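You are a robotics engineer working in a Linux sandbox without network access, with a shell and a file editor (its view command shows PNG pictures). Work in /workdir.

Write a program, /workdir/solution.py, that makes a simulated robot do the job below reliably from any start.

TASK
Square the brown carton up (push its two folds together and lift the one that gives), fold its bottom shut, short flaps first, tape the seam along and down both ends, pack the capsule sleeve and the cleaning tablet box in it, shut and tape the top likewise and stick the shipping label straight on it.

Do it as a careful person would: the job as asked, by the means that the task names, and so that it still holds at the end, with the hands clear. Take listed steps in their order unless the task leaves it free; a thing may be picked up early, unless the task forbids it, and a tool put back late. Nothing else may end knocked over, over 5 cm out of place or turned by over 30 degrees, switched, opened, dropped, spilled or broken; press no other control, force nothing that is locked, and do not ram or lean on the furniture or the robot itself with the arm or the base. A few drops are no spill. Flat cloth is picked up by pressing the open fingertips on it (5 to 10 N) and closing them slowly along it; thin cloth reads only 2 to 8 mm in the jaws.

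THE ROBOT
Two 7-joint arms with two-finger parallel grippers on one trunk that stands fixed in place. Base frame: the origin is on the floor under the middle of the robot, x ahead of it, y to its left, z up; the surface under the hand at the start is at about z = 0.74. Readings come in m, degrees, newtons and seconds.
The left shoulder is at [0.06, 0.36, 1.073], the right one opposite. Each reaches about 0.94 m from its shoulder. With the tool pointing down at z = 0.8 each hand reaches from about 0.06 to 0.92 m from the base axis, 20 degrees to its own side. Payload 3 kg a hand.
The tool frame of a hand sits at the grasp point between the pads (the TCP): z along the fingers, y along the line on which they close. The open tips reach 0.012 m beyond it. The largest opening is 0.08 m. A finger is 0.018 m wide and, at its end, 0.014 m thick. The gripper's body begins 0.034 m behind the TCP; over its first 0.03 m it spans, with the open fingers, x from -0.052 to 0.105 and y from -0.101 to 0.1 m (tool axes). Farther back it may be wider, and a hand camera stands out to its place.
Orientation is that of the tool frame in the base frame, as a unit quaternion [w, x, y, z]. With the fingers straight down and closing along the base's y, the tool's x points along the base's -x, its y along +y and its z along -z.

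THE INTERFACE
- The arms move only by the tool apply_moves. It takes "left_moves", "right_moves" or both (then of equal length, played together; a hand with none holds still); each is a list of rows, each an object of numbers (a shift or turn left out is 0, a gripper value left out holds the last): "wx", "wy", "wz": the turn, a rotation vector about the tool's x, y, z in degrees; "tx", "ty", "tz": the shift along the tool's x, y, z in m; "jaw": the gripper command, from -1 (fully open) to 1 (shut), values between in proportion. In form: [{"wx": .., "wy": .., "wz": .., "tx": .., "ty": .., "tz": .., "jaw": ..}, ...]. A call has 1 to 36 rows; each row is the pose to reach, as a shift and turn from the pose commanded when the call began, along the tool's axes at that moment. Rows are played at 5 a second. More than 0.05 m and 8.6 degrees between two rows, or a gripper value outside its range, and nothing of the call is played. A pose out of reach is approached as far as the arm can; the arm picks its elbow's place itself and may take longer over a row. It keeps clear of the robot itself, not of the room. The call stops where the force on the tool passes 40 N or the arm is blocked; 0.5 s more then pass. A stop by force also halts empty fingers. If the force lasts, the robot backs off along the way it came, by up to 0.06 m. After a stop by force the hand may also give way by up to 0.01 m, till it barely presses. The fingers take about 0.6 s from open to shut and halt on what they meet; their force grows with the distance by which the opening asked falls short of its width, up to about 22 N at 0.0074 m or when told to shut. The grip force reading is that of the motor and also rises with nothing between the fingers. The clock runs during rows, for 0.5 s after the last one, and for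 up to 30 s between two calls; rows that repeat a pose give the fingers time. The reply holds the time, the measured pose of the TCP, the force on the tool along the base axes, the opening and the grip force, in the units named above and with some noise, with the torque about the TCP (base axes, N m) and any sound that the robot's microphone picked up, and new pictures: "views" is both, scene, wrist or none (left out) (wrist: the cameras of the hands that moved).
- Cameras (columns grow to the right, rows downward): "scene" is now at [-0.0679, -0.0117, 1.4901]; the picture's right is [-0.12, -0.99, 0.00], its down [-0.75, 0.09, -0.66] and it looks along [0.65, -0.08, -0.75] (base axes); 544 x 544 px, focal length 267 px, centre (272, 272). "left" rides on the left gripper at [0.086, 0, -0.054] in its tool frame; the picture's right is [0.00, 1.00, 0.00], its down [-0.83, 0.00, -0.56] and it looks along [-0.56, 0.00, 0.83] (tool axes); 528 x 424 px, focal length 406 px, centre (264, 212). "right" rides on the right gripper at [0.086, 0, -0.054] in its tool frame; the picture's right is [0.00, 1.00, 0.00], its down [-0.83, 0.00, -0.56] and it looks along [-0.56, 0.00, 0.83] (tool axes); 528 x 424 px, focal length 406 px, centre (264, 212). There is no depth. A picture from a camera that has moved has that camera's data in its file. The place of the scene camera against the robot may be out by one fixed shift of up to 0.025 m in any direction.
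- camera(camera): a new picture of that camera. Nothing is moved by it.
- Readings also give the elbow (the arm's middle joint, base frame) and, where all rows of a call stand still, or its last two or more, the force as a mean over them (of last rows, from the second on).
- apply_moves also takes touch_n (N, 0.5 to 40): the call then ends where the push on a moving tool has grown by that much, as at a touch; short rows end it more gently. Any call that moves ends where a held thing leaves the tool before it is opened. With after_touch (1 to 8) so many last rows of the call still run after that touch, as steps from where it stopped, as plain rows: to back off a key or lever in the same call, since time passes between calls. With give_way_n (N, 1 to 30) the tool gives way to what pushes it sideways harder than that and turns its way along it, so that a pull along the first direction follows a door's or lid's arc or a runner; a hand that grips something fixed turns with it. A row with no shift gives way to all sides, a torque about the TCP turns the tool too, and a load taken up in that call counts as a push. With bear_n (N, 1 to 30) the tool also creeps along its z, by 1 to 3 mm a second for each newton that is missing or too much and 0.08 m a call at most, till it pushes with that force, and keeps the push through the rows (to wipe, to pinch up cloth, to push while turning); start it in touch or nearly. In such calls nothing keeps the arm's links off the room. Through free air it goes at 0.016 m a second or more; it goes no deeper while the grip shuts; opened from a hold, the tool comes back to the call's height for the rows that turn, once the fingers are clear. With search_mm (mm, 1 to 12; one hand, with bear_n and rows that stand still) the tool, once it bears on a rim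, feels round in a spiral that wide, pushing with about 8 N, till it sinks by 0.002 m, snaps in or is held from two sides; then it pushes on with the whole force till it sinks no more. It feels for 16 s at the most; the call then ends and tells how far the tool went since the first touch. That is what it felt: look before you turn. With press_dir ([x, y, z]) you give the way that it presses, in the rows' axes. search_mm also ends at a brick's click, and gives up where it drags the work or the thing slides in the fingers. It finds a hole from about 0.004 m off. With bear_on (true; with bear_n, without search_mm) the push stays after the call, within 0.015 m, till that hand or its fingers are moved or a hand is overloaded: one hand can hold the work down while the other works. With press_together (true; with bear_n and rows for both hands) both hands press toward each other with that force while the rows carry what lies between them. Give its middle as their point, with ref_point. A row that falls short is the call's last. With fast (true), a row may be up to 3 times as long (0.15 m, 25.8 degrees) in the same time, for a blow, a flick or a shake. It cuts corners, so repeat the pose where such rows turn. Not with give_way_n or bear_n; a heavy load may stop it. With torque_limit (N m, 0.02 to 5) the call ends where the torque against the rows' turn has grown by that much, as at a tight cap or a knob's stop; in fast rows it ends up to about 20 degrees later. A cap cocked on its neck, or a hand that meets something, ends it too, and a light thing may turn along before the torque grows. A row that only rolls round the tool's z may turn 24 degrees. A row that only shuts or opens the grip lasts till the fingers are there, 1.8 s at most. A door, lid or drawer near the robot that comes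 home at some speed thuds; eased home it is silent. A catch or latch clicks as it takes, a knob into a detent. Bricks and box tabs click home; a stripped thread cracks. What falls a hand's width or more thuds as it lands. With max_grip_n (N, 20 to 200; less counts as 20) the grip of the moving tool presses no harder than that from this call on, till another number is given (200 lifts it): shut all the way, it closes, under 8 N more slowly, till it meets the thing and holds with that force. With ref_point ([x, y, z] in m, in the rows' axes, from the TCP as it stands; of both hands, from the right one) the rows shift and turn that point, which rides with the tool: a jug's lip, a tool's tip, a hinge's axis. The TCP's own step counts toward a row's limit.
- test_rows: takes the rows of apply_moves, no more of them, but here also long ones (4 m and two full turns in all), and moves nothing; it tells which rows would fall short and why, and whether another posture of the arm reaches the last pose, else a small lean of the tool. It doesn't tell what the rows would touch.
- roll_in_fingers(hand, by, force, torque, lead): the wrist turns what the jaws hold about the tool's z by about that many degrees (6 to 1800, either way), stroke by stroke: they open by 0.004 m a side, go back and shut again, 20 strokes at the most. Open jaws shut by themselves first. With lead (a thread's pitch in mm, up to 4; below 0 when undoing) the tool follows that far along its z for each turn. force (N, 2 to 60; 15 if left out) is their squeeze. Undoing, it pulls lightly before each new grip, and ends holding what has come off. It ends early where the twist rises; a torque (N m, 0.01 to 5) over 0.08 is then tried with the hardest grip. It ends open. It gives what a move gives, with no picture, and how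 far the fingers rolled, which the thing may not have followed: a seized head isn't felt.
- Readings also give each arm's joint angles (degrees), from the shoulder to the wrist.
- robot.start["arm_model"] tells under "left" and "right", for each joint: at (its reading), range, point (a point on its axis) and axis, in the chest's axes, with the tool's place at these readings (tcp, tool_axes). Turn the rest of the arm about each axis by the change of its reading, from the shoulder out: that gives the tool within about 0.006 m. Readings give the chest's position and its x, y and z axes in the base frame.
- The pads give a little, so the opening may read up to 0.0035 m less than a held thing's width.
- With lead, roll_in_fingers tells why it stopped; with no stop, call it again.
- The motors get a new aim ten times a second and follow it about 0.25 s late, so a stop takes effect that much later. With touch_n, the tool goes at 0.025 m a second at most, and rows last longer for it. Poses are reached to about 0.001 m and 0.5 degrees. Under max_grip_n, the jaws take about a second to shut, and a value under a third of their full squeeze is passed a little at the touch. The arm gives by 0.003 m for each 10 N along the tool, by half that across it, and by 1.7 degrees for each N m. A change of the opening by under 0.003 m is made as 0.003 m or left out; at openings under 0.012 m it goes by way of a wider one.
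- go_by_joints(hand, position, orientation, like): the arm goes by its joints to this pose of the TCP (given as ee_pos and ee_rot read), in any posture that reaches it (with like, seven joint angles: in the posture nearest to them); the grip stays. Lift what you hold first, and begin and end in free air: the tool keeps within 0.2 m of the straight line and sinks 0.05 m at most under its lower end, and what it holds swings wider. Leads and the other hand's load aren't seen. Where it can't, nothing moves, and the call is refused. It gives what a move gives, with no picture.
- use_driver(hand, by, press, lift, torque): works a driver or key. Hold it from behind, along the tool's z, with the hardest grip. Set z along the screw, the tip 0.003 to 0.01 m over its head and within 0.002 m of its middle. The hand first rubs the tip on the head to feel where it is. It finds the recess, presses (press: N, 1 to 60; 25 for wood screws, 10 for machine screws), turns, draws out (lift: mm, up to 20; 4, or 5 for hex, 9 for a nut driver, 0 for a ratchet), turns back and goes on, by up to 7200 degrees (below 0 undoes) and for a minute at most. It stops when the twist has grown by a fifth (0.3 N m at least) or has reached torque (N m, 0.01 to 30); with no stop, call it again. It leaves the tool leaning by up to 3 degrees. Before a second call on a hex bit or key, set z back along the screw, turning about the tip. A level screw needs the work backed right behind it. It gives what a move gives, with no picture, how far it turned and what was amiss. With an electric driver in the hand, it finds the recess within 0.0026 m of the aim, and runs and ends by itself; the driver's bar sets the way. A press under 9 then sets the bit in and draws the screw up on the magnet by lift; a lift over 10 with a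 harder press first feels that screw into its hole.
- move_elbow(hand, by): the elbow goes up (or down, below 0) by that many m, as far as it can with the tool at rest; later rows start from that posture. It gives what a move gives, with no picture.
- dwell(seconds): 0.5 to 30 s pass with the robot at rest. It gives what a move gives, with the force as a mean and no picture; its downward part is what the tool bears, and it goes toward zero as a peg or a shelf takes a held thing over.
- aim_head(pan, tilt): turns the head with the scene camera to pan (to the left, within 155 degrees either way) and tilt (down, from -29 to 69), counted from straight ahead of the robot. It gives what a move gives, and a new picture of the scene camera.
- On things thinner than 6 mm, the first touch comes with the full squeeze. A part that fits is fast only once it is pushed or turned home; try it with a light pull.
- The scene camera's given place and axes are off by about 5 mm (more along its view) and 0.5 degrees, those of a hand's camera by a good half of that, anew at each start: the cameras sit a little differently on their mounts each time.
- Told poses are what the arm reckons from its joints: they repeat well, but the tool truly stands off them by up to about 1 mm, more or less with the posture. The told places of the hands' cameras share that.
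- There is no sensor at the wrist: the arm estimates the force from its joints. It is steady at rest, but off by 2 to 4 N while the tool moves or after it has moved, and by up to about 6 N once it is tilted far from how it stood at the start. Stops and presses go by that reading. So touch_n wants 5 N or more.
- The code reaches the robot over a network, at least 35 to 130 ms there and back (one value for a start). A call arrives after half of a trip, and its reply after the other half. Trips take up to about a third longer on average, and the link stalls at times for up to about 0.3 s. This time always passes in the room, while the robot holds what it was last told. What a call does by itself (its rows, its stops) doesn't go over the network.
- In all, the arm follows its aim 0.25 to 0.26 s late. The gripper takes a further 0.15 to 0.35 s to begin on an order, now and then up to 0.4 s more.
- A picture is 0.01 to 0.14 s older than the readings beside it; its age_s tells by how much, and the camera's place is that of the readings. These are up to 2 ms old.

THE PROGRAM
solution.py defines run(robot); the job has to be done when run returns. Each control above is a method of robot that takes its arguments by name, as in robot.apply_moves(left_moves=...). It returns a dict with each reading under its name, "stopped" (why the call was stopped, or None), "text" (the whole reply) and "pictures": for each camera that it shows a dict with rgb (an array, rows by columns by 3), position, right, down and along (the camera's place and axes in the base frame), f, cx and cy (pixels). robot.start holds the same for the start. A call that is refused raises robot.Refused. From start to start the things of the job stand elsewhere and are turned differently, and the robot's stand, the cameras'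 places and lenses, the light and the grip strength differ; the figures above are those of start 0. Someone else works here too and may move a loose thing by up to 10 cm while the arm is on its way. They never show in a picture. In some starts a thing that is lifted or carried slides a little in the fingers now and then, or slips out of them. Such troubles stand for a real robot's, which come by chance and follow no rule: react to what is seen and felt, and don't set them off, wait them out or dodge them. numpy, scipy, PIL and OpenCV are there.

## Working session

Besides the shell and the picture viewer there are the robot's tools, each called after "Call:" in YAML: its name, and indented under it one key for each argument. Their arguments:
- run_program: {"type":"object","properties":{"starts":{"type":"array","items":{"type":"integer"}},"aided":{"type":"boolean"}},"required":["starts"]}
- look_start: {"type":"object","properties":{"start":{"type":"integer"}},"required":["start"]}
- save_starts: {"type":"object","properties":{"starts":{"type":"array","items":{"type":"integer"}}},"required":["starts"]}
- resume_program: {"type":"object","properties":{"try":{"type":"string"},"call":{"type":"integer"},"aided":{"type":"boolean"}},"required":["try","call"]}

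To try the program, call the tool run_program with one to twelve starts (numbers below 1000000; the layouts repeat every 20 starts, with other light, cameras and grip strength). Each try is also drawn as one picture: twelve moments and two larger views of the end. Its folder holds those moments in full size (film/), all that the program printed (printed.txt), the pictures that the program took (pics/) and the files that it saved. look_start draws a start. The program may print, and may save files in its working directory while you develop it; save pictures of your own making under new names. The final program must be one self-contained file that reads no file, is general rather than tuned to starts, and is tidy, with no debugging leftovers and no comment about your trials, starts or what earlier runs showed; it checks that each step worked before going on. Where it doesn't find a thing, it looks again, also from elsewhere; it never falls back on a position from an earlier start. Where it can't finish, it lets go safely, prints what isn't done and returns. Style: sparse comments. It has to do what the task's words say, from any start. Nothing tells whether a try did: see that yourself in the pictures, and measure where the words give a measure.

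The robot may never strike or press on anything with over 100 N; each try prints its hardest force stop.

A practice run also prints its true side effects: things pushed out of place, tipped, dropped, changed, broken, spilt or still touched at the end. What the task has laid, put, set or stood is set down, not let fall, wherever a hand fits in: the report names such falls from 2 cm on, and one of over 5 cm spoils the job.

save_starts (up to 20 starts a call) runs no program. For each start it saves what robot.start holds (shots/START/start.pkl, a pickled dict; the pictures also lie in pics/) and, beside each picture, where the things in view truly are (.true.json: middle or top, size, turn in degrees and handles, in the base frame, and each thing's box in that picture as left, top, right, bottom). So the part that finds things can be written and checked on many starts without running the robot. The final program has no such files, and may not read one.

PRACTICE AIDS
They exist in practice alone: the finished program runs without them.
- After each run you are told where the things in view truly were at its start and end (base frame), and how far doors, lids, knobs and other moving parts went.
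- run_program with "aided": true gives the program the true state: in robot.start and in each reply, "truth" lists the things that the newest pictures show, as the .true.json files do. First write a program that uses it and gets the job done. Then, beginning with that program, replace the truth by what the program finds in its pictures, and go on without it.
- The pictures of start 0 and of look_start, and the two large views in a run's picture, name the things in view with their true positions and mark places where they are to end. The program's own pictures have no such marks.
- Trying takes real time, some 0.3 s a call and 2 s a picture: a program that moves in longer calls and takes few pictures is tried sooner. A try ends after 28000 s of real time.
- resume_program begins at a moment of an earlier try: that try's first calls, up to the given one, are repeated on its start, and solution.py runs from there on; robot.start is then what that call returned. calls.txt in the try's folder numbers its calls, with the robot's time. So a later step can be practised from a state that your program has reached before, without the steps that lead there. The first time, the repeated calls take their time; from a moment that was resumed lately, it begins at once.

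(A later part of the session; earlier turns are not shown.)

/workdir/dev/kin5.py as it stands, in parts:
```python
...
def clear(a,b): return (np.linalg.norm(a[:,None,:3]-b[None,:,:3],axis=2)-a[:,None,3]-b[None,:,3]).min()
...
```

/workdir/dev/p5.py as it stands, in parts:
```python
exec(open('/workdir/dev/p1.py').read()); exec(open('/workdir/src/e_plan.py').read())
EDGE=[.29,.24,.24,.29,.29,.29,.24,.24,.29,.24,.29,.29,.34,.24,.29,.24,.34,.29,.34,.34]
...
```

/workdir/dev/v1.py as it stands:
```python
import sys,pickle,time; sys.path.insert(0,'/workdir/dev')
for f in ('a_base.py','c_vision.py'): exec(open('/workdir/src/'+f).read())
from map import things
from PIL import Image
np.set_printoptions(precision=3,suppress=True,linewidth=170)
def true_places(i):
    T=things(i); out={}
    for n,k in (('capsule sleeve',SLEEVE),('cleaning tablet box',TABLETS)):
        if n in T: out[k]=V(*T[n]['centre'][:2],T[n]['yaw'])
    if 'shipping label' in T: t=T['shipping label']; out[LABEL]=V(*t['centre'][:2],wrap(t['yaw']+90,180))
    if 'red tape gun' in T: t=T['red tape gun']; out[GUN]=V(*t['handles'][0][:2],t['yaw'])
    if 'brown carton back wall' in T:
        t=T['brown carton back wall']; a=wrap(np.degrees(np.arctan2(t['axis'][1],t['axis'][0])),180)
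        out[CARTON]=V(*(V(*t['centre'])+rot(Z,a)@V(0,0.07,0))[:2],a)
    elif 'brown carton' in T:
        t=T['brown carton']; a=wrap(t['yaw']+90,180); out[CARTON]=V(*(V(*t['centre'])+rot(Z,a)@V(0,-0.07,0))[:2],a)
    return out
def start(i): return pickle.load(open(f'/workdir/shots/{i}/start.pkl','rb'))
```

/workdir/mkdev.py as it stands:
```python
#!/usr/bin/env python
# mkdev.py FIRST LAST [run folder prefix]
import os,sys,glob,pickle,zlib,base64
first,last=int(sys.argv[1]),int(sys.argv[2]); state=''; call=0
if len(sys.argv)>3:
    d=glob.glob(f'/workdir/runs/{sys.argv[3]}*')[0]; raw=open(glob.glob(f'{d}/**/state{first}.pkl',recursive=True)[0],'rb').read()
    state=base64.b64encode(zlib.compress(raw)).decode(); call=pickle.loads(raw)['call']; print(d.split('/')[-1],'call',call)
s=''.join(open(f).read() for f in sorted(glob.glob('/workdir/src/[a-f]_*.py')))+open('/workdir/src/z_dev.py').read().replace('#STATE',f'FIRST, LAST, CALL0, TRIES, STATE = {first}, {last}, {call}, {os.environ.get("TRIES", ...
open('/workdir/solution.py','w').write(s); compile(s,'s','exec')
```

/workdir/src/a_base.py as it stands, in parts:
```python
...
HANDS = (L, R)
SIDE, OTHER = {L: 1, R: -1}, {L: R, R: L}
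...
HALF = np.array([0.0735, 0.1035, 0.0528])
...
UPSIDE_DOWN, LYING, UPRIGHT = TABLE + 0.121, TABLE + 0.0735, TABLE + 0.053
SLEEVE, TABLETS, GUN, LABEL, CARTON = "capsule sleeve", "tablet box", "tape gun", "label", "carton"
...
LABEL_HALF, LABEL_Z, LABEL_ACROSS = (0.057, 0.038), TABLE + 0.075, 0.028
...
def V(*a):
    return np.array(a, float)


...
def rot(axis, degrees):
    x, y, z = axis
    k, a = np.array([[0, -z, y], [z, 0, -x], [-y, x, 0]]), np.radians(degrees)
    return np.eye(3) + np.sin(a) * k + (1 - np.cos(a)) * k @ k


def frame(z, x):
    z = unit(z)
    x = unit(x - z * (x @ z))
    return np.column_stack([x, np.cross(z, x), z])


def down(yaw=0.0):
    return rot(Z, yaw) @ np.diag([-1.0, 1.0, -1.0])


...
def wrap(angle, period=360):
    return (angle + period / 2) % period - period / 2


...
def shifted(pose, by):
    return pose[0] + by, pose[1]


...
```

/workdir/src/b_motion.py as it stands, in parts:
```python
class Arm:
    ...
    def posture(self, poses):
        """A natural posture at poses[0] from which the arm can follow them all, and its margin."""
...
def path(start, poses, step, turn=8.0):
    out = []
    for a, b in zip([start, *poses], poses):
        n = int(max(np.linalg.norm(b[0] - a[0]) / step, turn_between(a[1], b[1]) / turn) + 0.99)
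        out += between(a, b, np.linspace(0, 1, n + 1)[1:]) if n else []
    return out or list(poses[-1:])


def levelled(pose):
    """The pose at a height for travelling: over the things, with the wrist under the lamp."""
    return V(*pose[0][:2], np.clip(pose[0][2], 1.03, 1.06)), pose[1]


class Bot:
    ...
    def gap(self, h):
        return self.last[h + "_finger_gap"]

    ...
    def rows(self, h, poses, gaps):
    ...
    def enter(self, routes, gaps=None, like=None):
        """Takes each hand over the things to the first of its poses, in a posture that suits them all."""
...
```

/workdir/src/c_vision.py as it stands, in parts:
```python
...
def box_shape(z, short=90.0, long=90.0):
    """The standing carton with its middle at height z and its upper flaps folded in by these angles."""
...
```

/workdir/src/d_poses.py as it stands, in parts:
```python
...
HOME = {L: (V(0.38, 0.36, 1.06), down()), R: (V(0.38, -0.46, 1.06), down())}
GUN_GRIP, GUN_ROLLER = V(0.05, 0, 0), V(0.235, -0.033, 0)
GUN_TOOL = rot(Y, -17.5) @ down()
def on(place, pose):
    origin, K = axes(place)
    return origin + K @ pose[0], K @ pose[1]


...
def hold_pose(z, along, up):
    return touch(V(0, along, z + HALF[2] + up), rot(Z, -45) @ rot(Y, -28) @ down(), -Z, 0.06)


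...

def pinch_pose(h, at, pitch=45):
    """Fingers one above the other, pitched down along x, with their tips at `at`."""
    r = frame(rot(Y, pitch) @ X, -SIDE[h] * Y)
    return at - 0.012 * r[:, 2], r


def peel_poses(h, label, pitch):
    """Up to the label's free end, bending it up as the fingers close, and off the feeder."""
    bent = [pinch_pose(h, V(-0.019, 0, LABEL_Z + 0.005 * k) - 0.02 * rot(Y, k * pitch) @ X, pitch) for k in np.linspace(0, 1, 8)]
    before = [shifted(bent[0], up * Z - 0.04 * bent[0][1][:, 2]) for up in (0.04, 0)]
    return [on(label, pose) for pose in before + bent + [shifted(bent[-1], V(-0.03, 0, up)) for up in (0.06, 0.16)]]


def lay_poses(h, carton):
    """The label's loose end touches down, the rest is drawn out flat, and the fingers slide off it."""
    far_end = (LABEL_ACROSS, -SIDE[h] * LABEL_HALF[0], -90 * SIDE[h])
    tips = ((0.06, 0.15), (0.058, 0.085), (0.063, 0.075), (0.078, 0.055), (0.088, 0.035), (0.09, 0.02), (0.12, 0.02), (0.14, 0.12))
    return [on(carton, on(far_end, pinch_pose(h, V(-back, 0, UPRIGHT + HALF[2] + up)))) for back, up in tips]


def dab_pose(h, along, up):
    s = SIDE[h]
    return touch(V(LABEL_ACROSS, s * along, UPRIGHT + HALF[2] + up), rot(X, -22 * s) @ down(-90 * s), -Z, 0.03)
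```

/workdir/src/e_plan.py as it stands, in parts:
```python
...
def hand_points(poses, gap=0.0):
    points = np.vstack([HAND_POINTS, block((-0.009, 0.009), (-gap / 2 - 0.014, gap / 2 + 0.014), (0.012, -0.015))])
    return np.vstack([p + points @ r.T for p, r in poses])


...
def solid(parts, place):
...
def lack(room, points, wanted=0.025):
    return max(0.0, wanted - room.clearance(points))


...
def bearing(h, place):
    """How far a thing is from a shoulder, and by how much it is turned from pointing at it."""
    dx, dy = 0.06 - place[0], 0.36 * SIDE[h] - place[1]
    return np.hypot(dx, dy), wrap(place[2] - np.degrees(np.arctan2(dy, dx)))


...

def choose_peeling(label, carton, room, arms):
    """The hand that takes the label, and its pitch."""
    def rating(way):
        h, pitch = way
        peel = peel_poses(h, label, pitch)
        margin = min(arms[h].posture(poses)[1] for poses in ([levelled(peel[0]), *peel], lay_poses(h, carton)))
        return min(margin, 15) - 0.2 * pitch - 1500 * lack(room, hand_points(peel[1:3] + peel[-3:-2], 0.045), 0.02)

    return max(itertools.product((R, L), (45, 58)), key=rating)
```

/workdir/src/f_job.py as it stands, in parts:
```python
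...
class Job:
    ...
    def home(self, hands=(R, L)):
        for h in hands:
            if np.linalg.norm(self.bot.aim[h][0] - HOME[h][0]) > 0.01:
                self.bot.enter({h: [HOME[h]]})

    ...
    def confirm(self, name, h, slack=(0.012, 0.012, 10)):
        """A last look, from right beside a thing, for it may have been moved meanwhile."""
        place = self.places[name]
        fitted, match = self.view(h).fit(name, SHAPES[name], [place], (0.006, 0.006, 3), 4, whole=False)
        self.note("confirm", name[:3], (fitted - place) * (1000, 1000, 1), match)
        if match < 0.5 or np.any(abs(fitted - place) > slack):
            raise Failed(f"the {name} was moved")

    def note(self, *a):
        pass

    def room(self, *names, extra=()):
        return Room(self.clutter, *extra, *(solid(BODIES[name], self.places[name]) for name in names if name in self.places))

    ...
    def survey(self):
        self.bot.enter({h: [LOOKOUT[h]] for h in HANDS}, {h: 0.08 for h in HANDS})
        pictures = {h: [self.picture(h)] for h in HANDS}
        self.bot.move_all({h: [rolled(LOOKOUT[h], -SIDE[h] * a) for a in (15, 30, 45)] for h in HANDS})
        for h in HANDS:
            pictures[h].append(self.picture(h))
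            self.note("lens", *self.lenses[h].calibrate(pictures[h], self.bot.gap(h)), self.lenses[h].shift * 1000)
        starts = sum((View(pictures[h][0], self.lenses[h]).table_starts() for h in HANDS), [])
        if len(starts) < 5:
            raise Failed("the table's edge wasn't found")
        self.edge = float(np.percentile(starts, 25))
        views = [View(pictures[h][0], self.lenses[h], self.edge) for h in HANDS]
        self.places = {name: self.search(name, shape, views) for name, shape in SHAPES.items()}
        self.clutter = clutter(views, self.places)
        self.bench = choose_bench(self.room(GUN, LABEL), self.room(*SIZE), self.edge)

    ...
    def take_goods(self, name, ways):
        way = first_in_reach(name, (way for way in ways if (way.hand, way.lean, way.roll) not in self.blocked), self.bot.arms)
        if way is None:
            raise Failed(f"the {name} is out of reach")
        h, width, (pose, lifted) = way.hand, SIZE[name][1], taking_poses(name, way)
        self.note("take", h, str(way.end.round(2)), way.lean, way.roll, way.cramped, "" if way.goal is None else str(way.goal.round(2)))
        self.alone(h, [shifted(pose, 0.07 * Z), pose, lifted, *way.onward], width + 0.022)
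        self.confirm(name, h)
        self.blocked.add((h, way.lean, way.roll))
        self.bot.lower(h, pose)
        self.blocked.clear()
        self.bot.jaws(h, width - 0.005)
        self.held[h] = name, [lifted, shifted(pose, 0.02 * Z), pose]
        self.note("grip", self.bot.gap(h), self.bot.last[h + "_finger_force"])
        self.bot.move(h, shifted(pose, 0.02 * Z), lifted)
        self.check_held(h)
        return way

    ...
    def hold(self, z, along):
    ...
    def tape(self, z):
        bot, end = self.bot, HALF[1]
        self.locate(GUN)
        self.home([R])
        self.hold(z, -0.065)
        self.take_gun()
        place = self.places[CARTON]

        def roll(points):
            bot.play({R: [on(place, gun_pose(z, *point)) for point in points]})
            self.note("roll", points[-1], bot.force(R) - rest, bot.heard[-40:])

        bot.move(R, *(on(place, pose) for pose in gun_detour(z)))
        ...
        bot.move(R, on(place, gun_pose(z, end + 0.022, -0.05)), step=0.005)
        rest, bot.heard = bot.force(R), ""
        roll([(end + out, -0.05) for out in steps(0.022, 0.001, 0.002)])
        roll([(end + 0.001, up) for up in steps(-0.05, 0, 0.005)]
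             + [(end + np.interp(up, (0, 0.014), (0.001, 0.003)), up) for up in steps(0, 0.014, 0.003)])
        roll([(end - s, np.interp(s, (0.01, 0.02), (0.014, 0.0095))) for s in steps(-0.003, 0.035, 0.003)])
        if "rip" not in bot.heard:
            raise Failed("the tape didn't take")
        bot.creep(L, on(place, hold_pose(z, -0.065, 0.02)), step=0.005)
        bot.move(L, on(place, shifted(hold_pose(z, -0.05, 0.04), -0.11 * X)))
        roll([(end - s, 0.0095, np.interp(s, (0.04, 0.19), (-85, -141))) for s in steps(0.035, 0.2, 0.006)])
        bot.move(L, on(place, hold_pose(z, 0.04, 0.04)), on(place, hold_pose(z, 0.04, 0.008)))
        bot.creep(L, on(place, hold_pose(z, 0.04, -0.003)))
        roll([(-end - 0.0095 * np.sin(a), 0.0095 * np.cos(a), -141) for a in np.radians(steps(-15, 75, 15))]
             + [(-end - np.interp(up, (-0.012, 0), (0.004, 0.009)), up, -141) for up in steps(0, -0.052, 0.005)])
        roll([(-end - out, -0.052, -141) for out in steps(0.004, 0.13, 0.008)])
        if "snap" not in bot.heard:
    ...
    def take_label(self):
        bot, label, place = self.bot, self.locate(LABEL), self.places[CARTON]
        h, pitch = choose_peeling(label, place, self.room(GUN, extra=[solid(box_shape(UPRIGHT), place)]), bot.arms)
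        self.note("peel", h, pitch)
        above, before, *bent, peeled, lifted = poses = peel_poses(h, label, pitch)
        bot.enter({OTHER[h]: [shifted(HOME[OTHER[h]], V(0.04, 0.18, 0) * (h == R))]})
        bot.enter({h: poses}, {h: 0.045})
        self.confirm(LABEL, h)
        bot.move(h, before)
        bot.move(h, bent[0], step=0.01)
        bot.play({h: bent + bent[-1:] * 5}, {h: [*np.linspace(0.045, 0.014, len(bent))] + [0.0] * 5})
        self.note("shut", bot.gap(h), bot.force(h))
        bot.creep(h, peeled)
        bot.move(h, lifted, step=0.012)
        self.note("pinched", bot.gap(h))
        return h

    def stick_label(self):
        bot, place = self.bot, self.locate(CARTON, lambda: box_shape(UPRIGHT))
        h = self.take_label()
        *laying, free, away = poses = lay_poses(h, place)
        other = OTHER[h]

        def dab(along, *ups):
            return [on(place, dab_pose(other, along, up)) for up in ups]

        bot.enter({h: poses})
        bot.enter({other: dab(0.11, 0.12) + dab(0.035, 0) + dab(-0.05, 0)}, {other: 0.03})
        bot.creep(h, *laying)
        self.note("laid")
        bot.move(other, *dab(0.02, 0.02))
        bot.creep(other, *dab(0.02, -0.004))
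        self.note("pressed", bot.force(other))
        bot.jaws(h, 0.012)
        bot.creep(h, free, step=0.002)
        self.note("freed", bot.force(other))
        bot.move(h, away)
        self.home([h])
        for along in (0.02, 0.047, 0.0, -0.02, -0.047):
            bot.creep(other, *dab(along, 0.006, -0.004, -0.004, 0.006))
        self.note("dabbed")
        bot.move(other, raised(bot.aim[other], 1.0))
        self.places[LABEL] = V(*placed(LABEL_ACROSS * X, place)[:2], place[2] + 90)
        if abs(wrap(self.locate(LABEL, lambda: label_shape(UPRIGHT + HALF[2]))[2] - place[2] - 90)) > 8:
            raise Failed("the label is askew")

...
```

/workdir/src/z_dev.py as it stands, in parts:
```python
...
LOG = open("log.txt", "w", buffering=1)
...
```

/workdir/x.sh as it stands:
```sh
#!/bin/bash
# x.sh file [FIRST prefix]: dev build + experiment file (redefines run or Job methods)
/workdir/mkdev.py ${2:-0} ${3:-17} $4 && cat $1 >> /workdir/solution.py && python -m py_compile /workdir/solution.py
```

View /workdir/runs/094_start106/film.png

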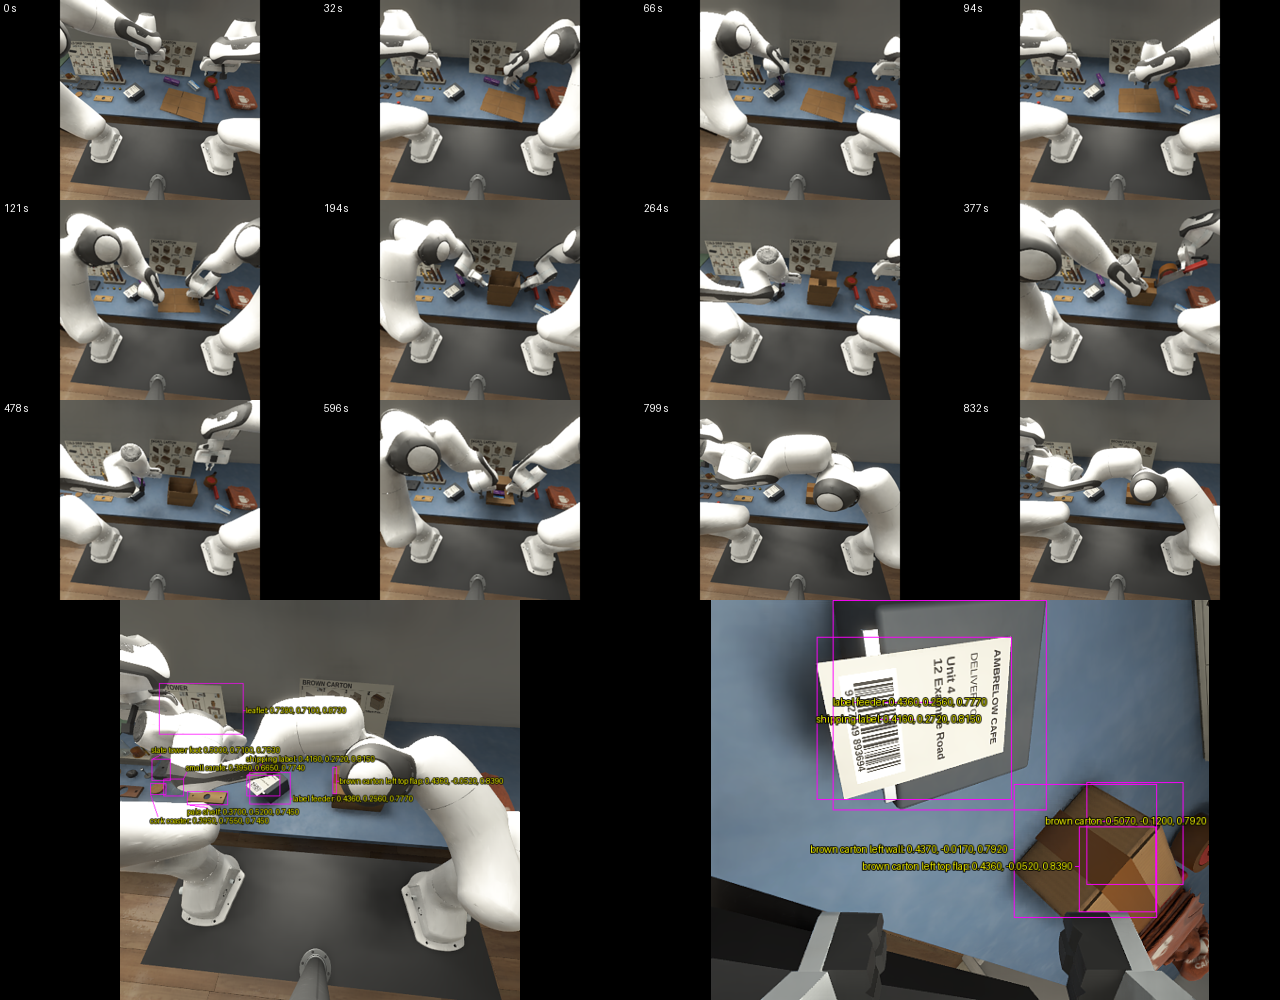

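```bash
cd /workdir/dev && cat > m6.py <<'EOF'
from m1 import *
carton=V(0.43,-0.11,-1)
print({h:int(ARM[h].posture(lay_poses(h,carton))[1]) for h in HANDS})
for i in range(20):
    lab=true_places(i)[LABEL]; lab[2]=wrap(lab[2],180); s=f'{i} {lab.round(2)} '
    for h in HANDS:
        for pitch in (45,58,70):
            peel=peel_poses(h,lab,pitch); q,m=ARM[h].posture([levelled(peel[0]),*peel]); s+=f' {h[0]}{pitch}:{max(m,-99):.0f}'
    peel=peel_poses(R,lab,45); print(s,' wrist y %.2f'%max((p-0.26*r[:,2])[1] for p,r in peel))
EOF
python m6.py; python -c "
from v1 import *
print(np.array(start(0)['arm_model']['left']['range']))"
```

```text
{'left': 37, 'right': 22}
0 [  0.53   0.16 -14.  ]  l45:-1 l58:1 l70:-19 r45:48 r58:35 r70:22  wrist y 0.22
1 [ 0.47  0.31 -6.  ]  l45:-14 l58:-39 l70:-17 r45:40 r58:30 r70:20  wrist y 0.34
2 [  0.43   0.18 -30.  ]  l45:-7 l58:-41 l70:-14 r45:56 r58:53 r70:45  wrist y 0.31
3 [ 0.63  0.25 19.  ]  l45:29 l58:10 l70:-44 r45:17 r58:-8 r70:-4  wrist y 0.18
4 [  0.6    0.17 -25.  ]  l45:7 l58:22 l70:26 r45:45 r58:36 r70:26  wrist y 0.28
5 [  0.68   0.18 -12.  ]  l45:8 l58:-0 l70:19 r45:32 r58:18 r70:7  wrist y 0.23
6 [  0.42   0.27 -39.  ]  l45:-0 l58:0 l70:-51 r45:-33 r58:15 r70:25  wrist y 0.43
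7 [  0.42   0.2  -12.  ]  l45:-6 l58:-14 l70:-26 r45:52 r58:42 r70:30  wrist y 0.26
8 [ 0.58  0.3  -5.  ]  l45:-7 l58:3 l70:15 r45:26 r58:19 r70:8  wrist y 0.32
9 [0.55 0.21 0.  ]  l45:15 l58:-1 l70:-15 r45:39 r58:22 r70:8  wrist y 0.21
10 [0.6  0.21 0.  ]  l45:17 l58:-2 l70:-15 r45:34 r58:17 r70:4  wrist y 0.21
11 [0.6  0.16 0.  ]  l45:26 l58:-6 l70:-14 r45:36 r58:18 r70:2  wrist y 0.16
12 [  0.66   0.23 -33.  ]  l45:32 l58:34 l70:37 r45:-99 r58:-99 r70:-99  wrist y 0.37
13 [ 0.52  0.18 10.  ]  l45:13 l58:12 l70:-4 r45:38 r58:16 r70:-2  wrist y 0.15
14 [0.6  0.21 0.  ]  l45:17 l58:-2 l70:-15 r45:34 r58:17 r70:4  wrist y 0.21
15 [ 0.49  0.16 25.  ]  l45:19 l58:20 l70:15 r45:33 r58:-1 r70:-35  wrist y 0.07
16 [ 0.59  0.27 -4.  ]  l45:-20 l58:-1 l70:-1 r45:33 r58:19 r70:8  wrist y 0.29
17 [ 0.7   0.25 28.  ]  l45:41 l58:16 l70:-12 r45:1 r58:0 r70:7  wrist y 0.15
18 [0.66 0.19 0.  ]  l45:24 l58:-10 l70:-11 r45:29 r58:10 r70:-4  wrist y 0.19
19 [ 0.54  0.26 33.  ]  l45:19 l58:20 l70:10 r45:16 r58:-17 r70:-2  wrist y 0.14
[[-164.  164.]
 [ -99.   99.]
 [-164.  164.]
 [   6.  174.]
 [-164.  164.]
 [ -33.  179.]
 [-209.  119.]]
```

```bash
cd /workdir && python - <<'EOF'
s=open('src/f_job.py').read()
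s=s.replace("bot.enter({OTHER[h]: [shifted(HOME[OTHER[h]], V(0.04, 0.18, 0) * (h == R))]})","bot.enter({L: [ASIDE]} if h == R else {R: [HOME[R]]})")
s=s.replace("self.hold(z, -0.065)","self.hold(z, -0.053)").replace("hold_pose(z, -0.065, 0.02)","hold_pose(z, -0.053, 0.02)")
open('src/f_job.py','w').write(s)
s=open('src/d_poses.py').read()
s=s.replace("GUN_GRIP, GUN_ROLLER =","ASIDE = V(0.3, 0.7, 1.06), down(55)\nGUN_GRIP, GUN_ROLLER =")
open('src/d_poses.py','w').write(s)
EOF
TRIES=1 ./mkdev.py 14 17 094_start106
```

```text
094_start106 call 232
```

Call:
resume_program:
  try: "094_start106"
  call: 232
  aided: true

```text
start 106: the program ran to its end; ended at 802 s after 47 calls; force stops 0; side effects: capsule sleeve was let fall 2 cm into its place; cleaning tablet box was let fall 3 cm into its place; picture: runs/097_start106/film.png
truly, at the start (base frame, m): capsule sleeve middle [0.608, -0.056, 0.76], turned 70.0 degrees; brown carton inside top [0.355, -0.084, 0.813], turned -105.0 degrees; cleaning tablet box middle [0.575, -0.263, 0.757], turned -141.0 degrees; shipping label middle [0.416, 0.271, 0.815], turned -129.0 degrees; label feeder middle [0.437, 0.255, 0.777], turned -129.0 degrees; brown carton back top flap middle [0.444, -0.254, 0.751], turned to 0.0 degrees (shut 90.0, open 0.0); brown carton back wall middle [0.361, -0.231, 0.751], turned to 178.0 degrees (shut 90.0, open 0.0); brown carton left top flap middle [0.485, -0.089, 0.748], turned to 0.0 degrees (shut 90.0, open 0.0); brown carton back bottom flap middle [0.277, -0.208, 0.751], turned to 0.0 degrees (shut 90.0, open 0.0); brown carton left wall middle [0.406, -0.067, 0.748], turned to 2.0 degrees (shut 90.0, open 0.0); long dark post middle [0.565, 0.405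, 0.832], turned -90.0 degrees; red tape gun middle [0.584, -0.427, 0.769], turned 0.0 degrees; brown carton front top flap middle [0.481, -0.119, 0.742], turned to 0.0 degrees (shut 90.0, open 0.0); leaflet middle [0.81, -0.038, 0.873], turned -94.0 degrees; brown carton left bottom flap middle [0.326, -0.045, 0.748], turned to 0.0 degrees (shut 90.0, open 0.0); long dark post middle [0.565, 0.455, 0.832], turned -90.0 degrees
truly, at the end (base frame, m): brown carton middle [0.507, -0.119, 0.792], turned -91.0 degrees; shipping label middle [0.416, 0.272, 0.815], turned -129.0 degrees; label feeder middle [0.436, 0.256, 0.777], turned -129.0 degrees; long dark post middle [0.565, 0.405, 0.832], turned -90.0 degrees; brass thumb nut middle [0.485, 0.41, 0.75], turned -90.0 degrees; brass thumb nut middle [0.485, 0.465, 0.75], turned -90.0 degrees; small carafe middle [0.395, 0.665, 0.774], turned -90.0 degrees; pale shelf middle [0.37, 0.52, 0.745], turned -90.0 degrees; cork coaster middle [0.395, 0.755, 0.745], turned -90.0 degrees; post rack middle [0.565, 0.48, 0.758], turned -90.0 degrees; slate tower foot middle [0.5, 0.71, 0.753], turned -90.0 degrees; brown carton left wall middle [0.436, -0.017, 0.792], turned to 89.8 degrees (shut 90.0, open 0.0); brown carton left top flap middle [0.436, -0.052, 0.839], turned to 90.0 degrees (shut 90.0, open 0.0)
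truly, parts that move: brown carton back top flap turns from 90 (shut) to 0 (open) degrees: 0 at the start, -112.5 to 90.4 on the way, 90.3 at the end; brown carton back wall turns from 90 (shut) to 0 (open) degrees: 178 at the start, 47.3 to 178 on the way, 90.2 at the end; brown carton left top flap turns from 90 (shut) to 0 (open) degrees: 0 at the start, 0 to 134.9 on the way, 90 at the end; brown carton back bottom flap turns from 90 (shut) to 0 (open) degrees: 0 at the start, 0 to 90.3 on the way, 90 at the end; brown carton left wall turns from 90 (shut) to 0 (open) degrees: 2 at the start, 2 to 132.7 on the way, 89.8 at the end; brown carton front top flap turns from 90 (shut) to 0 (open) degrees: 0 at the start, -112 to 90.3 on the way, 90.3 at the end; brown carton left bottom flap turns from 90 (shut) to 0 (open) degrees: 0 at the start, 0 to 151.2 on the way, 89.7 at the end; brown carton front bottom flap turns from 90 (shut) to 0 (open) degrees: 0 at the start, 0 to 90.3 on the way, 90 at the end
14 tape the top t0 c232
  tap 0.493 -0.442 [0.2] m0.88 err -0 -0 0.2 
  hold [-2 -1 5]
  confirm tap [0.75 0.  0. ] 0.7957
  roll [ 0.104 -0.05 ] [ 0 8 -1] heard: rip, snap, rip
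  roll [0.106 0.014] [-0.9 -0.2 -0.4] ard: rip, snap, ripheard: snap, rip, rip
  roll [0.068 0.01 ] [-1 3 12]  ripheard: snap, rip, ripheard: rip, rip
  roll [  0  0 -141] [-4 2 6] : rip, ripheard: rip, rip, rip, rip, rip
  roll [  0  0 -141] [-2 -4 0]  rip, rip, ripheard: rip, rip, snap, rip
  roll [  0  0 -141] [-2 2 -2] ripheard: rip, rip, snap, ripheard: snap
15 stick the label on t778 c267
  car 0.437 -0.119 [-1.] m0.95 err 3 -0 -0.1 bb90 bt90 bw90 lb90 lt90 lw90
  lab 0.418 0.273 [-39.5] m0.93 err 2 1 -0.5 
  peel right 58
  ! 278 right hand out of reach, approached as far as the arm can: row 10 (row 10: the arm would meet the other arm; short by 0.044 m and 0.0 degrees)
FAILED 15 c278 ['stick_label', 'take_label', 'enter', 'move_all', 'play'] the right arm fell short
[(array([0.3 , 0.7 , 1.06]), [-29.1, -24.2, -24.2, 143.3, -11.2, 59.6, 9.4]), (array([0.367, 0.315, 0.987]), [51.5, 60.9, 49.1, 50.6, -67.5, 101.8, -144.0])]
```

```bash
cd /workdir && python - <<'EOF'
s=open('src/d_poses.py').read()
old=s[s.index("def pinch_pose("):s.index("def dab_pose")]
new='''def pinch_pose(h, swing, at, pitch=45):
    """Fingers one above the other, pitched down along x and swung to their arm's side, with their tips at `at`."""
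    r = frame(rot(Y, pitch) @ X, -SIDE[h] * Y)
    return at - r @ V(0.004 * np.sin(np.radians(swing)), 0, 0) - 0.012 * r @ rot(Y, swing) @ Z, r @ rot(Y, swing)


def peel_poses(h, swing, label, pitch):
    """Up to the label's free end, bending it up as the fingers close, and off the feeder."""
    bent = [pinch_pose(h, swing, V(-0.019, 0, LABEL_Z + 0.005 * k) - (0.02 + 1e-4 * swing) * rot(Y, k * pitch) @ X, pitch)
            for k in np.linspace(0, 1, 8)]
    before = [shifted(bent[0], up * Z - 0.04 * rot(Y, pitch) @ X) for up in (0.04, 0)]
    return [on(label, pose) for pose in before + bent + [shifted(bent[-1], V(-0.03, 0, up)) for up in (0.06, 0.16)]]


def lay_poses(h, swing, carton):
    """The label's loose end touches down, the rest is drawn out flat, and the fingers slide off it."""
    far_end = (LABEL_ACROSS, -SIDE[h] * LABEL_HALF[0], -90 * SIDE[h])
    tips = ((0.06, 0.15), (0.058, 0.085), (0.063, 0.075), (0.078, 0.055), (0.088, 0.035), (0.09, 0.02), (0.12, 0.02), (0.14, 0.12))
    return [on(carton, on(far_end, pinch_pose(h, swing, V(-back, 0, UPRIGHT + HALF[2] + up)))) for back, up in tips]


'''.replace("at - r @ V(0.004 * np.sin(np.radians(swing)), 0, 0) - 0.012 * r @ rot(Y, swing) @ Z, r @ rot(Y, swing)","at - 0.012 * r[:, 2], r").replace("-SIDE[h] * Y)\n    return at","-SIDE[h] * Y) @ rot(Y, swing)\n    return at")
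s=s.replace(old,new)
open('src/d_poses.py','w').write(s)
EOF
grep -A4 "def pinch_pose" src/d_poses.py; cd dev; cat > m6.py <<'EOF'
from m1 import *
carton=V(0.43,-0.11,-1)
print({(h,s):int(ARM[h].posture(lay_poses(h,s,carton))[1]) for h in HANDS for s in (0,15,25,35)})
for i in range(20):
    lab=true_places(i)[LABEL]; lab[2]=wrap(lab[2],180); s=f'{i} {lab.round(2)} '
    for h in HANDS:
        for swing,pitch in ((0,45),(0,58),(25,45),(25,58),(35,45)):
            peel=peel_poses(h,swing,lab,pitch); q,m=ARM[h].posture([levelled(peel[0]),*peel]); s+=f' {max(m,-99):.0f}'
            if h==R: s+='(%.0f)'%(100*min(np.linalg.norm((p-0.25*r[:,2])[:2]-(0.06,0.36)) for p,r in peel))
        s+=' |'
    print(s)
EOF
python m6.py
```

```text
def pinch_pose(h, swing, at, pitch=45):
    """Fingers one above the other, pitched down along x and swung to their arm's side, with their tips at `at`."""
    r = frame(rot(Y, pitch) @ X, -SIDE[h] * Y) @ rot(Y, swing)
    return at - 0.012 * r[:, 2], r

{('left', 0): 37, ('left', 15): 45, ('left', 25): 52, ('left', 35): 60, ('right', 0): 22, ('right', 15): 31, ('right', 25): 39, ('right', 35): 46}
0 [  0.53   0.16 -14.  ]  -1 1 15 16 14 | 48(27) 35(32) 52(33) 42(37) 28(37) |
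1 [ 0.47  0.31 -6.  ]  -14 -39 -43 0 -7 | 40(16) 30(22) 50(21) 40(26) 46(25) |
2 [  0.43   0.18 -30.  ]  -7 -41 -36 1 0 | 56(16) 53(21) 59(19) 57(24) 54(23) |
3 [ 0.63  0.25 19.  ]  29 10 -16 18 4 | 17(38) -8(42) 12(48) 31(51) 36(52) |
4 [  0.6    0.17 -25.  ]  7 22 27 30 29 | 45(32) 36(38) 53(34) 47(39) 49(36) |
5 [  0.68   0.18 -12.  ]  8 -0 39 42 40 | 32(40) 18(45) 44(44) 18(49) 31(47) |
6 [  0.42   0.27 -39.  ]  -0 0 1 4 7 | -33(17) 15(20) 48(10) 52(15) 51(11) |
7 [  0.42   0.2  -12.  ]  -6 -14 -4 -51 -2 | 52(16) 42(21) 53(24) 50(28) 38(28) |
8 [ 0.58  0.3  -5.  ]  -7 3 18 21 19 | 26(28) 19(33) 40(32) 22(36) 36(35) |
9 [0.55 0.21 0.  ]  15 -1 7 14 14 | 39(28) 22(32) 39(36) 19(39) 11(40) |
10 [0.6  0.21 0.  ]  17 -2 12 23 23 | 34(32) 17(37) 40(40) 11(43) 12(43) |
11 [0.6  0.16 0.  ]  26 -6 2 25 21 | 36(35) 18(39) 28(43) 7(47) 3(47) |
12 [  0.66   0.23 -33.  ]  32 34 40 44 44 | -99(39) -99(43) 32(35) 34(40) 37(36) |
13 [ 0.52  0.18 10.  ]  13 12 -12 3 -8 | 38(30) 16(33) 16(40) -0(43) -44(45) |
14 [0.6  0.21 0.  ]  17 -2 12 23 23 | 34(32) 17(37) 40(40) 11(43) 12(43) |
15 [ 0.49  0.16 25.  ]  19 20 14 13 -11 | 33(36) -1(38) 4(48) 31(49) 18(52) |
16 [ 0.59  0.27 -4.  ]  -20 -1 20 22 20 | 33(29) 19(34) 44(34) 20(38) 36(37) |
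17 [ 0.7   0.25 28.  ]  41 16 2 -7 -15 | 1(47) 0(50) 31(57) 34(60) 34(61) |
18 [0.66 0.19 0.  ]  24 -10 17 35 32 | 29(39) 10(44) 30(46) -0(50) 14(50) |
19 [ 0.54  0.26 33.  ]  19 20 8 14 -18 | 16(36) -17(37) 29(47) 34(48) 41(51) |
```

```bash
cd /workdir && cat > dev/e2.py <<'EOF'

def run(robot):
    job = Job(robot); bot = job.bot
    labels = {1: V(0.47, 0.31, -6), 2: V(0.43, 0.18, -30), 6: V(0.42, 0.27, -39), 7: V(0.42, 0.2, -12), 8: V(0.58, 0.3, -5)}
    def test(h, poses):
        pp = path(bot.aim[h], poses, 0.05, 12)[-36:]
        r = robot.test_rows(**{h + "_moves": bot.rows(h, pp, [None] * len(pp))})
        t = r["text"] if isinstance(r, dict) else str(r)
        print(t, file=LOG)
        import re
        m = re.findall(r"short by ([0-9.]+) m", t)
        return "ok" if not m else ("A" if "other arm" in t else "S" if "meet" in t else "x") + "%.0f" % (1000 * max(map(float, m)))
    job.home()
    for park in (shifted(HOME[L], V(0.04, 0.18, 0)), ASIDE, (V(0.4, 0.85, 1.06), down(55))):
        bot.enter({L: [park]})
        bot.enter({R: [levelled(peel_poses(R, 0, V(0.56, 0.1, -15), 45)[0])]})
        print("park", park[0], bot.last["left_joint angles"], bot.last["right_joint angles"])
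        for i, lab in labels.items():
            out = []
            for swing, pitch in ((0, 45), (0, 58), (0, 70), (25, 58), (25, 70)):
                peel = peel_poses(R, swing, lab, pitch)
                out.append(test(R, [levelled(peel[0]), peel[0], peel[2], *peel[-3:]]))
            print(" ", i, out)
    job.home()
    bot.enter({L: [levelled(peel_poses(L, 25, V(0.62, 0.25, -25), 58)[0])]})
    print(bot.last["left_joint angles"])
    for i, lab in labels.items():
        out = []
        for swing, pitch in ((0, 45), (0, 58), (25, 45), (25, 58), (40, 45), (40, 58), (25, 70)):
            peel = peel_poses(L, swing, lab, pitch)
            out.append(test(L, [levelled(peel[0]), peel[0], peel[2], *peel[-3:]]))
        print(" ", i, out)
EOF
./x.sh dev/e2.py
```

```text
(no output)
```

Call:
run_program:
  starts: [106]
  aided: true

```text
start 106: the program ran to its end; ended at 51 s after 127 calls; force stops 0; side effects: none; picture: runs/098_start106/film.png
truly, at the start (base frame, m): capsule sleeve middle [0.608, -0.056, 0.76], turned 70.0 degrees; brown carton inside top [0.355, -0.084, 0.813], turned -105.0 degrees; cleaning tablet box middle [0.575, -0.263, 0.757], turned -141.0 degrees; shipping label middle [0.416, 0.271, 0.815], turned -129.0 degrees; label feeder middle [0.437, 0.255, 0.777], turned -129.0 degrees; brown carton back top flap middle [0.444, -0.254, 0.751], turned to 0.0 degrees (shut 90.0, open 0.0); brown carton back wall middle [0.361, -0.231, 0.751], turned to 178.0 degrees (shut 90.0, open 0.0); brown carton left top flap middle [0.485, -0.089, 0.748], turned to 0.0 degrees (shut 90.0, open 0.0); brown carton back bottom flap middle [0.277, -0.208, 0.751], turned to 0.0 degrees (shut 90.0, open 0.0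); brown carton left wall middle [0.406, -0.067, 0.748], turned to 2.0 degrees (shut 90.0, open 0.0); long dark post middle [0.565, 0.405, 0.832], turned -90.0 degrees; red tape gun middle [0.584, -0.427, 0.769], turned 0.0 degrees; brown carton front top flap middle [0.481, -0.119, 0.742], turned to 0.0 degrees (shut 90.0, open 0.0); leaflet middle [0.81, -0.038, 0.873], turned -94.0 degrees; brown carton left bottom flap middle [0.326, -0.045, 0.748], turned to 0.0 degrees (shut 90.0, open 0.0); long dark post middle [0.565, 0.455, 0.832], turned -90.0 degrees
truly, at the end (base frame, m): capsule sleeve middle [0.608, -0.056, 0.76], turned 70.0 degrees; brown carton inside top [0.355, -0.084, 0.813], turned -105.0 degrees; cleaning tablet box middle [0.575, -0.263, 0.757], turned -141.0 degrees; shipping label middle [0.416, 0.271, 0.815], turned -129.0 degrees; long dark post middle [0.565, 0.405, 0.832], turned -90.0 degrees; long dark post middle [0.565, 0.455, 0.832], turned -90.0 degrees; label feeder middle [0.437, 0.255, 0.777], turned -129.0 degrees; short pale post middle [0.565, 0.505, 0.818], turned -90.0 degrees; brass thumb nut middle [0.485, 0.41, 0.75], turned -90.0 degrees; folded orange t-shirt middle [0.472, -0.635, 0.791], turned -90.0 degrees; post rack middle [0.565, 0.48, 0.758], turned -90.0 degrees; brass thumb nut middle [0.485, 0.465, 0.75], turned -90.0 degrees; short pale post middle [0.565, 0.555, 0.818], turned -90.0 degrees; folded orange t-shirt middle [0.472, -0.64, 0.771], turned -89.0 degrees; brown carton right top flap middle [0.432, -0.282, 0.744], turned to -0.0 degrees (shut 90.0, open 0.0); folded orange t-shirt middle [0.471, -0.633, 0.75], turned -91.0 degrees
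truly, parts that move: brown carton back top flap turns from 90 (shut) to 0 (open) degrees: 0 at the start, 0 to 0 on the way, 0 at the end; brown carton back wall turns from 90 (shut) to 0 (open) degrees: 178 at the start, 178 to 178 on the way, 178 at the end; brown carton left top flap turns from 90 (shut) to 0 (open) degrees: 0 at the start, 0 to 0 on the way, 0 at the end; brown carton back bottom flap turns from 90 (shut) to 0 (open) degrees: 0 at the start, 0 to 0 on the way, 0 at the end; brown carton left wall turns from 90 (shut) to 0 (open) degrees: 2 at the start, 2 to 2 on the way, 2 at the end; brown carton front top flap turns from 90 (shut) to 0 (open) degrees: 0 at the start, 0 to 0 on the way, 0 at the end; brown carton left bottom flap turns from 90 (shut) to 0 (open) degrees: 0 at the start, 0 to 0 on the way, 0 at the end; brown carton front bottom flap turns from 90 (shut) to 0 (open) degrees: 0 at the start, 0 to 0 on the way, 0 at the end
park [0.42 0.54 1.06] [-21.8, -24.8, -4.5, 145.8, -2.2, 58.9, -24.7] [48.6, 14.6, 9.0, 112.2, -59.3, 54.6, -161.0]
  1 ['ok', 'ok', 'ok', 'ok', 'ok']
  2 ['ok', 'ok', 'ok', 'ok', 'ok']
  6 ['A10', 'A44', 'A33', 'ok', 'ok']
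  7 ['A43', 'ok', 'ok', 'ok', 'ok']
  8 ['ok', 'ok', 'ok', 'ok', 'ok']
park [0.3  0.7  1.06] [-41.3, -22.5, -12.7, 143.2, -5.8, 59.1, 4.7] [48.5, 14.5, 9.0, 112.3, -59.3, 54.5, -161.0]
  1 ['A11', 'ok', 'ok', 'ok', 'ok']
  2 ['A30', 'ok', 'ok', 'ok', 'ok']
  6 ['A35', 'A22', 'ok', 'A22', 'ok']
  7 ['A19', 'ok', 'ok', 'ok', 'ok']
  8 ['ok', 'ok', 'ok', 'ok', 'ok']
park [0.4  0.85 1.06] [-40.3, 9.1, -15.8, 109.0, 2.8, 62.2, -2.4] [48.5, 14.5, 9.0, 112.3, -59.3, 54.5, -161.0]
  1 ['A15', 'ok', 'ok', 'ok', 'ok']
  2 ['A46', 'ok', 'ok', 'ok', 'ok']
  6 ['A23', 'A33', 'ok', 'A37', 'ok']
  7 ['A23', 'ok', 'ok', 'ok', 'ok']
  8 ['ok', 'ok', 'ok', 'ok', 'ok']
[-5.8, -8.4, 6.4, 139.9, 56.6, 45.9, 18.3]
  1 ['x23', 'ok', 'x16', 'ok', 'ok', 'ok', 'ok']
  2 ['x31', 'x44', 'x9', 'ok', 'ok', 'ok', 'ok']
  6 ['x37', 'x38', 'ok', 'ok', 'ok', 'ok', 'ok']
  7 ['x9', 'x40', 'x6', 'x16', 'x39', 'x7', 'ok']
  8 ['ok', 'ok', 'ok', 'ok', 'ok', 'ok', 'ok']
```

```bash
cd /workdir && python - <<'EOF'
s=open('src/d_poses.py').read()
s=s.replace("ASIDE = V(0.3, 0.7, 1.06), down(55)","ASIDE = V(0.42, 0.54, 1.06), down()")
open('src/d_poses.py','w').write(s)
s=open('src/e_plan.py').read()
old=s[s.index("def choose_peeling"):]
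new='''def choose_peeling(label, carton, room, arms, blocked):
    """The hand that takes the label, its swing and its pitch."""
    def rating(way):
        h, swing, pitch = way
        peel = peel_poses(h, swing, label, pitch)
        margin = min(arms[h].posture(poses)[1] for poses in ([levelled(peel[0]), *peel], lay_poses(h, swing, carton)))
        by_other_arm = swing == 0 and bearing(OTHER[h], peel[0][0] - 0.25 * peel[0][1][:, 2])[0] < 0.25
        cramped = lack(room, hand_points(peel[1:3] + peel[-3:-2], 0.045), 0.02)
        return min(margin, 15) - 0.1 * swing - 15 * by_other_arm - 1500 * cramped - 50 * (way in blocked)

    return max(((h, *angles) for h in (R, L) for angles in ((0, 45), (25, 58))), key=rating)


'''
s=s.replace(old,new)
open('src/e_plan.py','w').write(s)
s=open('src/f_job.py').read()
s=s.replace('''        h, pitch = choose_peeling(label, place, self.room(GUN, extra=[solid(box_shape(UPRIGHT), place)]), bot.arms)
        self.note("peel", h, pitch)
        above, before, *bent, peeled, lifted = poses = peel_poses(h, label, pitch)
''','''        room = self.room(GUN, extra=[solid(box_shape(UPRIGHT), place)])
        h, swing, pitch = way = choose_peeling(label, place, room, bot.arms, self.blocked)
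        self.note("peel", *way)
        above, before, *bent, peeled, lifted = poses = peel_poses(h, swing, label, pitch)
        self.blocked.add(way)
''').replace('''        self.confirm(LABEL, h)
''','''        self.blocked.clear()
        self.confirm(LABEL, h)
''').replace('''bot.gap(h))
        return h
''','''bot.gap(h))
        return h, swing
''').replace('''        h = self.take_label()
        *laying, free, away = poses = lay_poses(h, place)''','''        h, swing = self.take_label()
        *laying, free, away = poses = lay_poses(h, swing, place)''')
open('src/f_job.py','w').write(s)
EOF
TRIES=1 ./mkdev.py 15 17 097_start106
```

```text
097_start106 call 267
```

Call:
resume_program:
  try: "097_start106"
  call: 267
  aided: true

```text
start 106: the program ran to its end; ended at 874 s after 40 calls; force stops 0; side effects: capsule sleeve was let fall 2 cm into its place; cleaning tablet box was let fall 3 cm into its place; picture: runs/099_start106/film.png
truly, at the start (base frame, m): capsule sleeve middle [0.608, -0.056, 0.76], turned 70.0 degrees; brown carton inside top [0.355, -0.084, 0.813], turned -105.0 degrees; cleaning tablet box middle [0.575, -0.263, 0.757], turned -141.0 degrees; shipping label middle [0.416, 0.271, 0.815], turned -129.0 degrees; label feeder middle [0.437, 0.255, 0.777], turned -129.0 degrees; brown carton back top flap middle [0.444, -0.254, 0.751], turned to 0.0 degrees (shut 90.0, open 0.0); brown carton back wall middle [0.361, -0.231, 0.751], turned to 178.0 degrees (shut 90.0, open 0.0); brown carton left top flap middle [0.485, -0.089, 0.748], turned to 0.0 degrees (shut 90.0, open 0.0); brown carton back bottom flap middle [0.277, -0.208, 0.751], turned to 0.0 degrees (shut 90.0, open 0.0); brown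 carton left wall middle [0.406, -0.067, 0.748], turned to 2.0 degrees (shut 90.0, open 0.0); long dark post middle [0.565, 0.405, 0.832], turned -90.0 degrees; red tape gun middle [0.584, -0.427, 0.769], turned 0.0 degrees; brown carton front top flap middle [0.481, -0.119, 0.742], turned to 0.0 degrees (shut 90.0, open 0.0); leaflet middle [0.81, -0.038, 0.873], turned -94.0 degrees; brown carton left bottom flap middle [0.326, -0.045, 0.748], turned to 0.0 degrees (shut 90.0, open 0.0); long dark post middle [0.565, 0.455, 0.832], turned -90.0 degrees
truly, at the end (base frame, m): brown carton middle [0.507, -0.12, 0.792], turned -91.0 degrees; shipping label middle [0.464, -0.115, 0.845], turned -1.0 degrees; long dark post middle [0.565, 0.405, 0.832], turned -90.0 degrees; label feeder middle [0.437, 0.256, 0.777], turned -129.0 degrees; long dark post middle [0.565, 0.455, 0.832], turned -90.0 degrees; brass thumb nut middle [0.485, 0.41, 0.75], turned -90.0 degrees; folded orange t-shirt middle [0.472, -0.635, 0.791], turned -90.0 degrees; short pale post middle [0.565, 0.505, 0.818], turned -90.0 degrees; brass thumb nut middle [0.485, 0.465, 0.75], turned -90.0 degrees; folded orange t-shirt middle [0.472, -0.64, 0.771], turned -89.0 degrees; pale shelf middle [0.37, 0.52, 0.745], turned -90.0 degrees; brown carton right top flap middle [0.434, -0.185, 0.839], turned to 90.0 degrees (shut 90.0, open 0.0); brown carton right wall middle [0.433, -0.221, 0.792], turned to 89.8 degrees (shut 90.0, open 0.0); folded orange t-shirt middle [0.471, -0.633, 0.75], turned -91.0 degrees; short pale post middle [0.565, 0.555, 0.818], turned -90.0 degrees; red tape gun middle [0.588, -0.424, 0.769], turned 0.0 degrees
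truly, parts that move: brown carton back top flap turns from 90 (shut) to 0 (open) degrees: 0 at the start, 0 to 90.4 on the way, 90.3 at the end; brown carton back wall turns from 90 (shut) to 0 (open) degrees: 178 at the start, 90.2 to 178 on the way, 90.2 at the end; brown carton left top flap turns from 90 (shut) to 0 (open) degrees: 0 at the start, 0 to 90 on the way, 90 at the end; brown carton back bottom flap turns from 90 (shut) to 0 (open) degrees: 0 at the start, 0 to 0 on the way, 0 at the end; brown carton left wall turns from 90 (shut) to 0 (open) degrees: 2 at the start, 2 to 89.8 on the way, 89.8 at the end; brown carton front top flap turns from 90 (shut) to 0 (open) degrees: 0 at the start, 0 to 90.3 on the way, 90.3 at the end; brown carton left bottom flap turns from 90 (shut) to 0 (open) degrees: 0 at the start, 0 to 0 on the way, 0 at the end; brown carton right top flap turns from 90 (shut) to 0 (open) degrees: 86.1 at the start, 86.1 to 90 on the way, 90 at the end
15 stick the label on t0 c267
  car 0.437 -0.119 [-1.] m0.95 err 3 -0 -0.1 bt90 bw90 lt90 lw90
  lab 0.418 0.273 [-39.4] m0.93 err 2 1 -0.4 
  peel right 25 58
  confirm lab [-0.75 0.  0. ] 0.9384
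  shut 0.0003 [ 2 0 -1]
  pinched 0.0003
  laid
  pressed [0 1 7]
  freed [0 1 6]
  dabbed
  lab 0.466 -0.114 [89.2] m0.99 err 2 1 0.2 
16 clear the hands t868 c304
END 17
```

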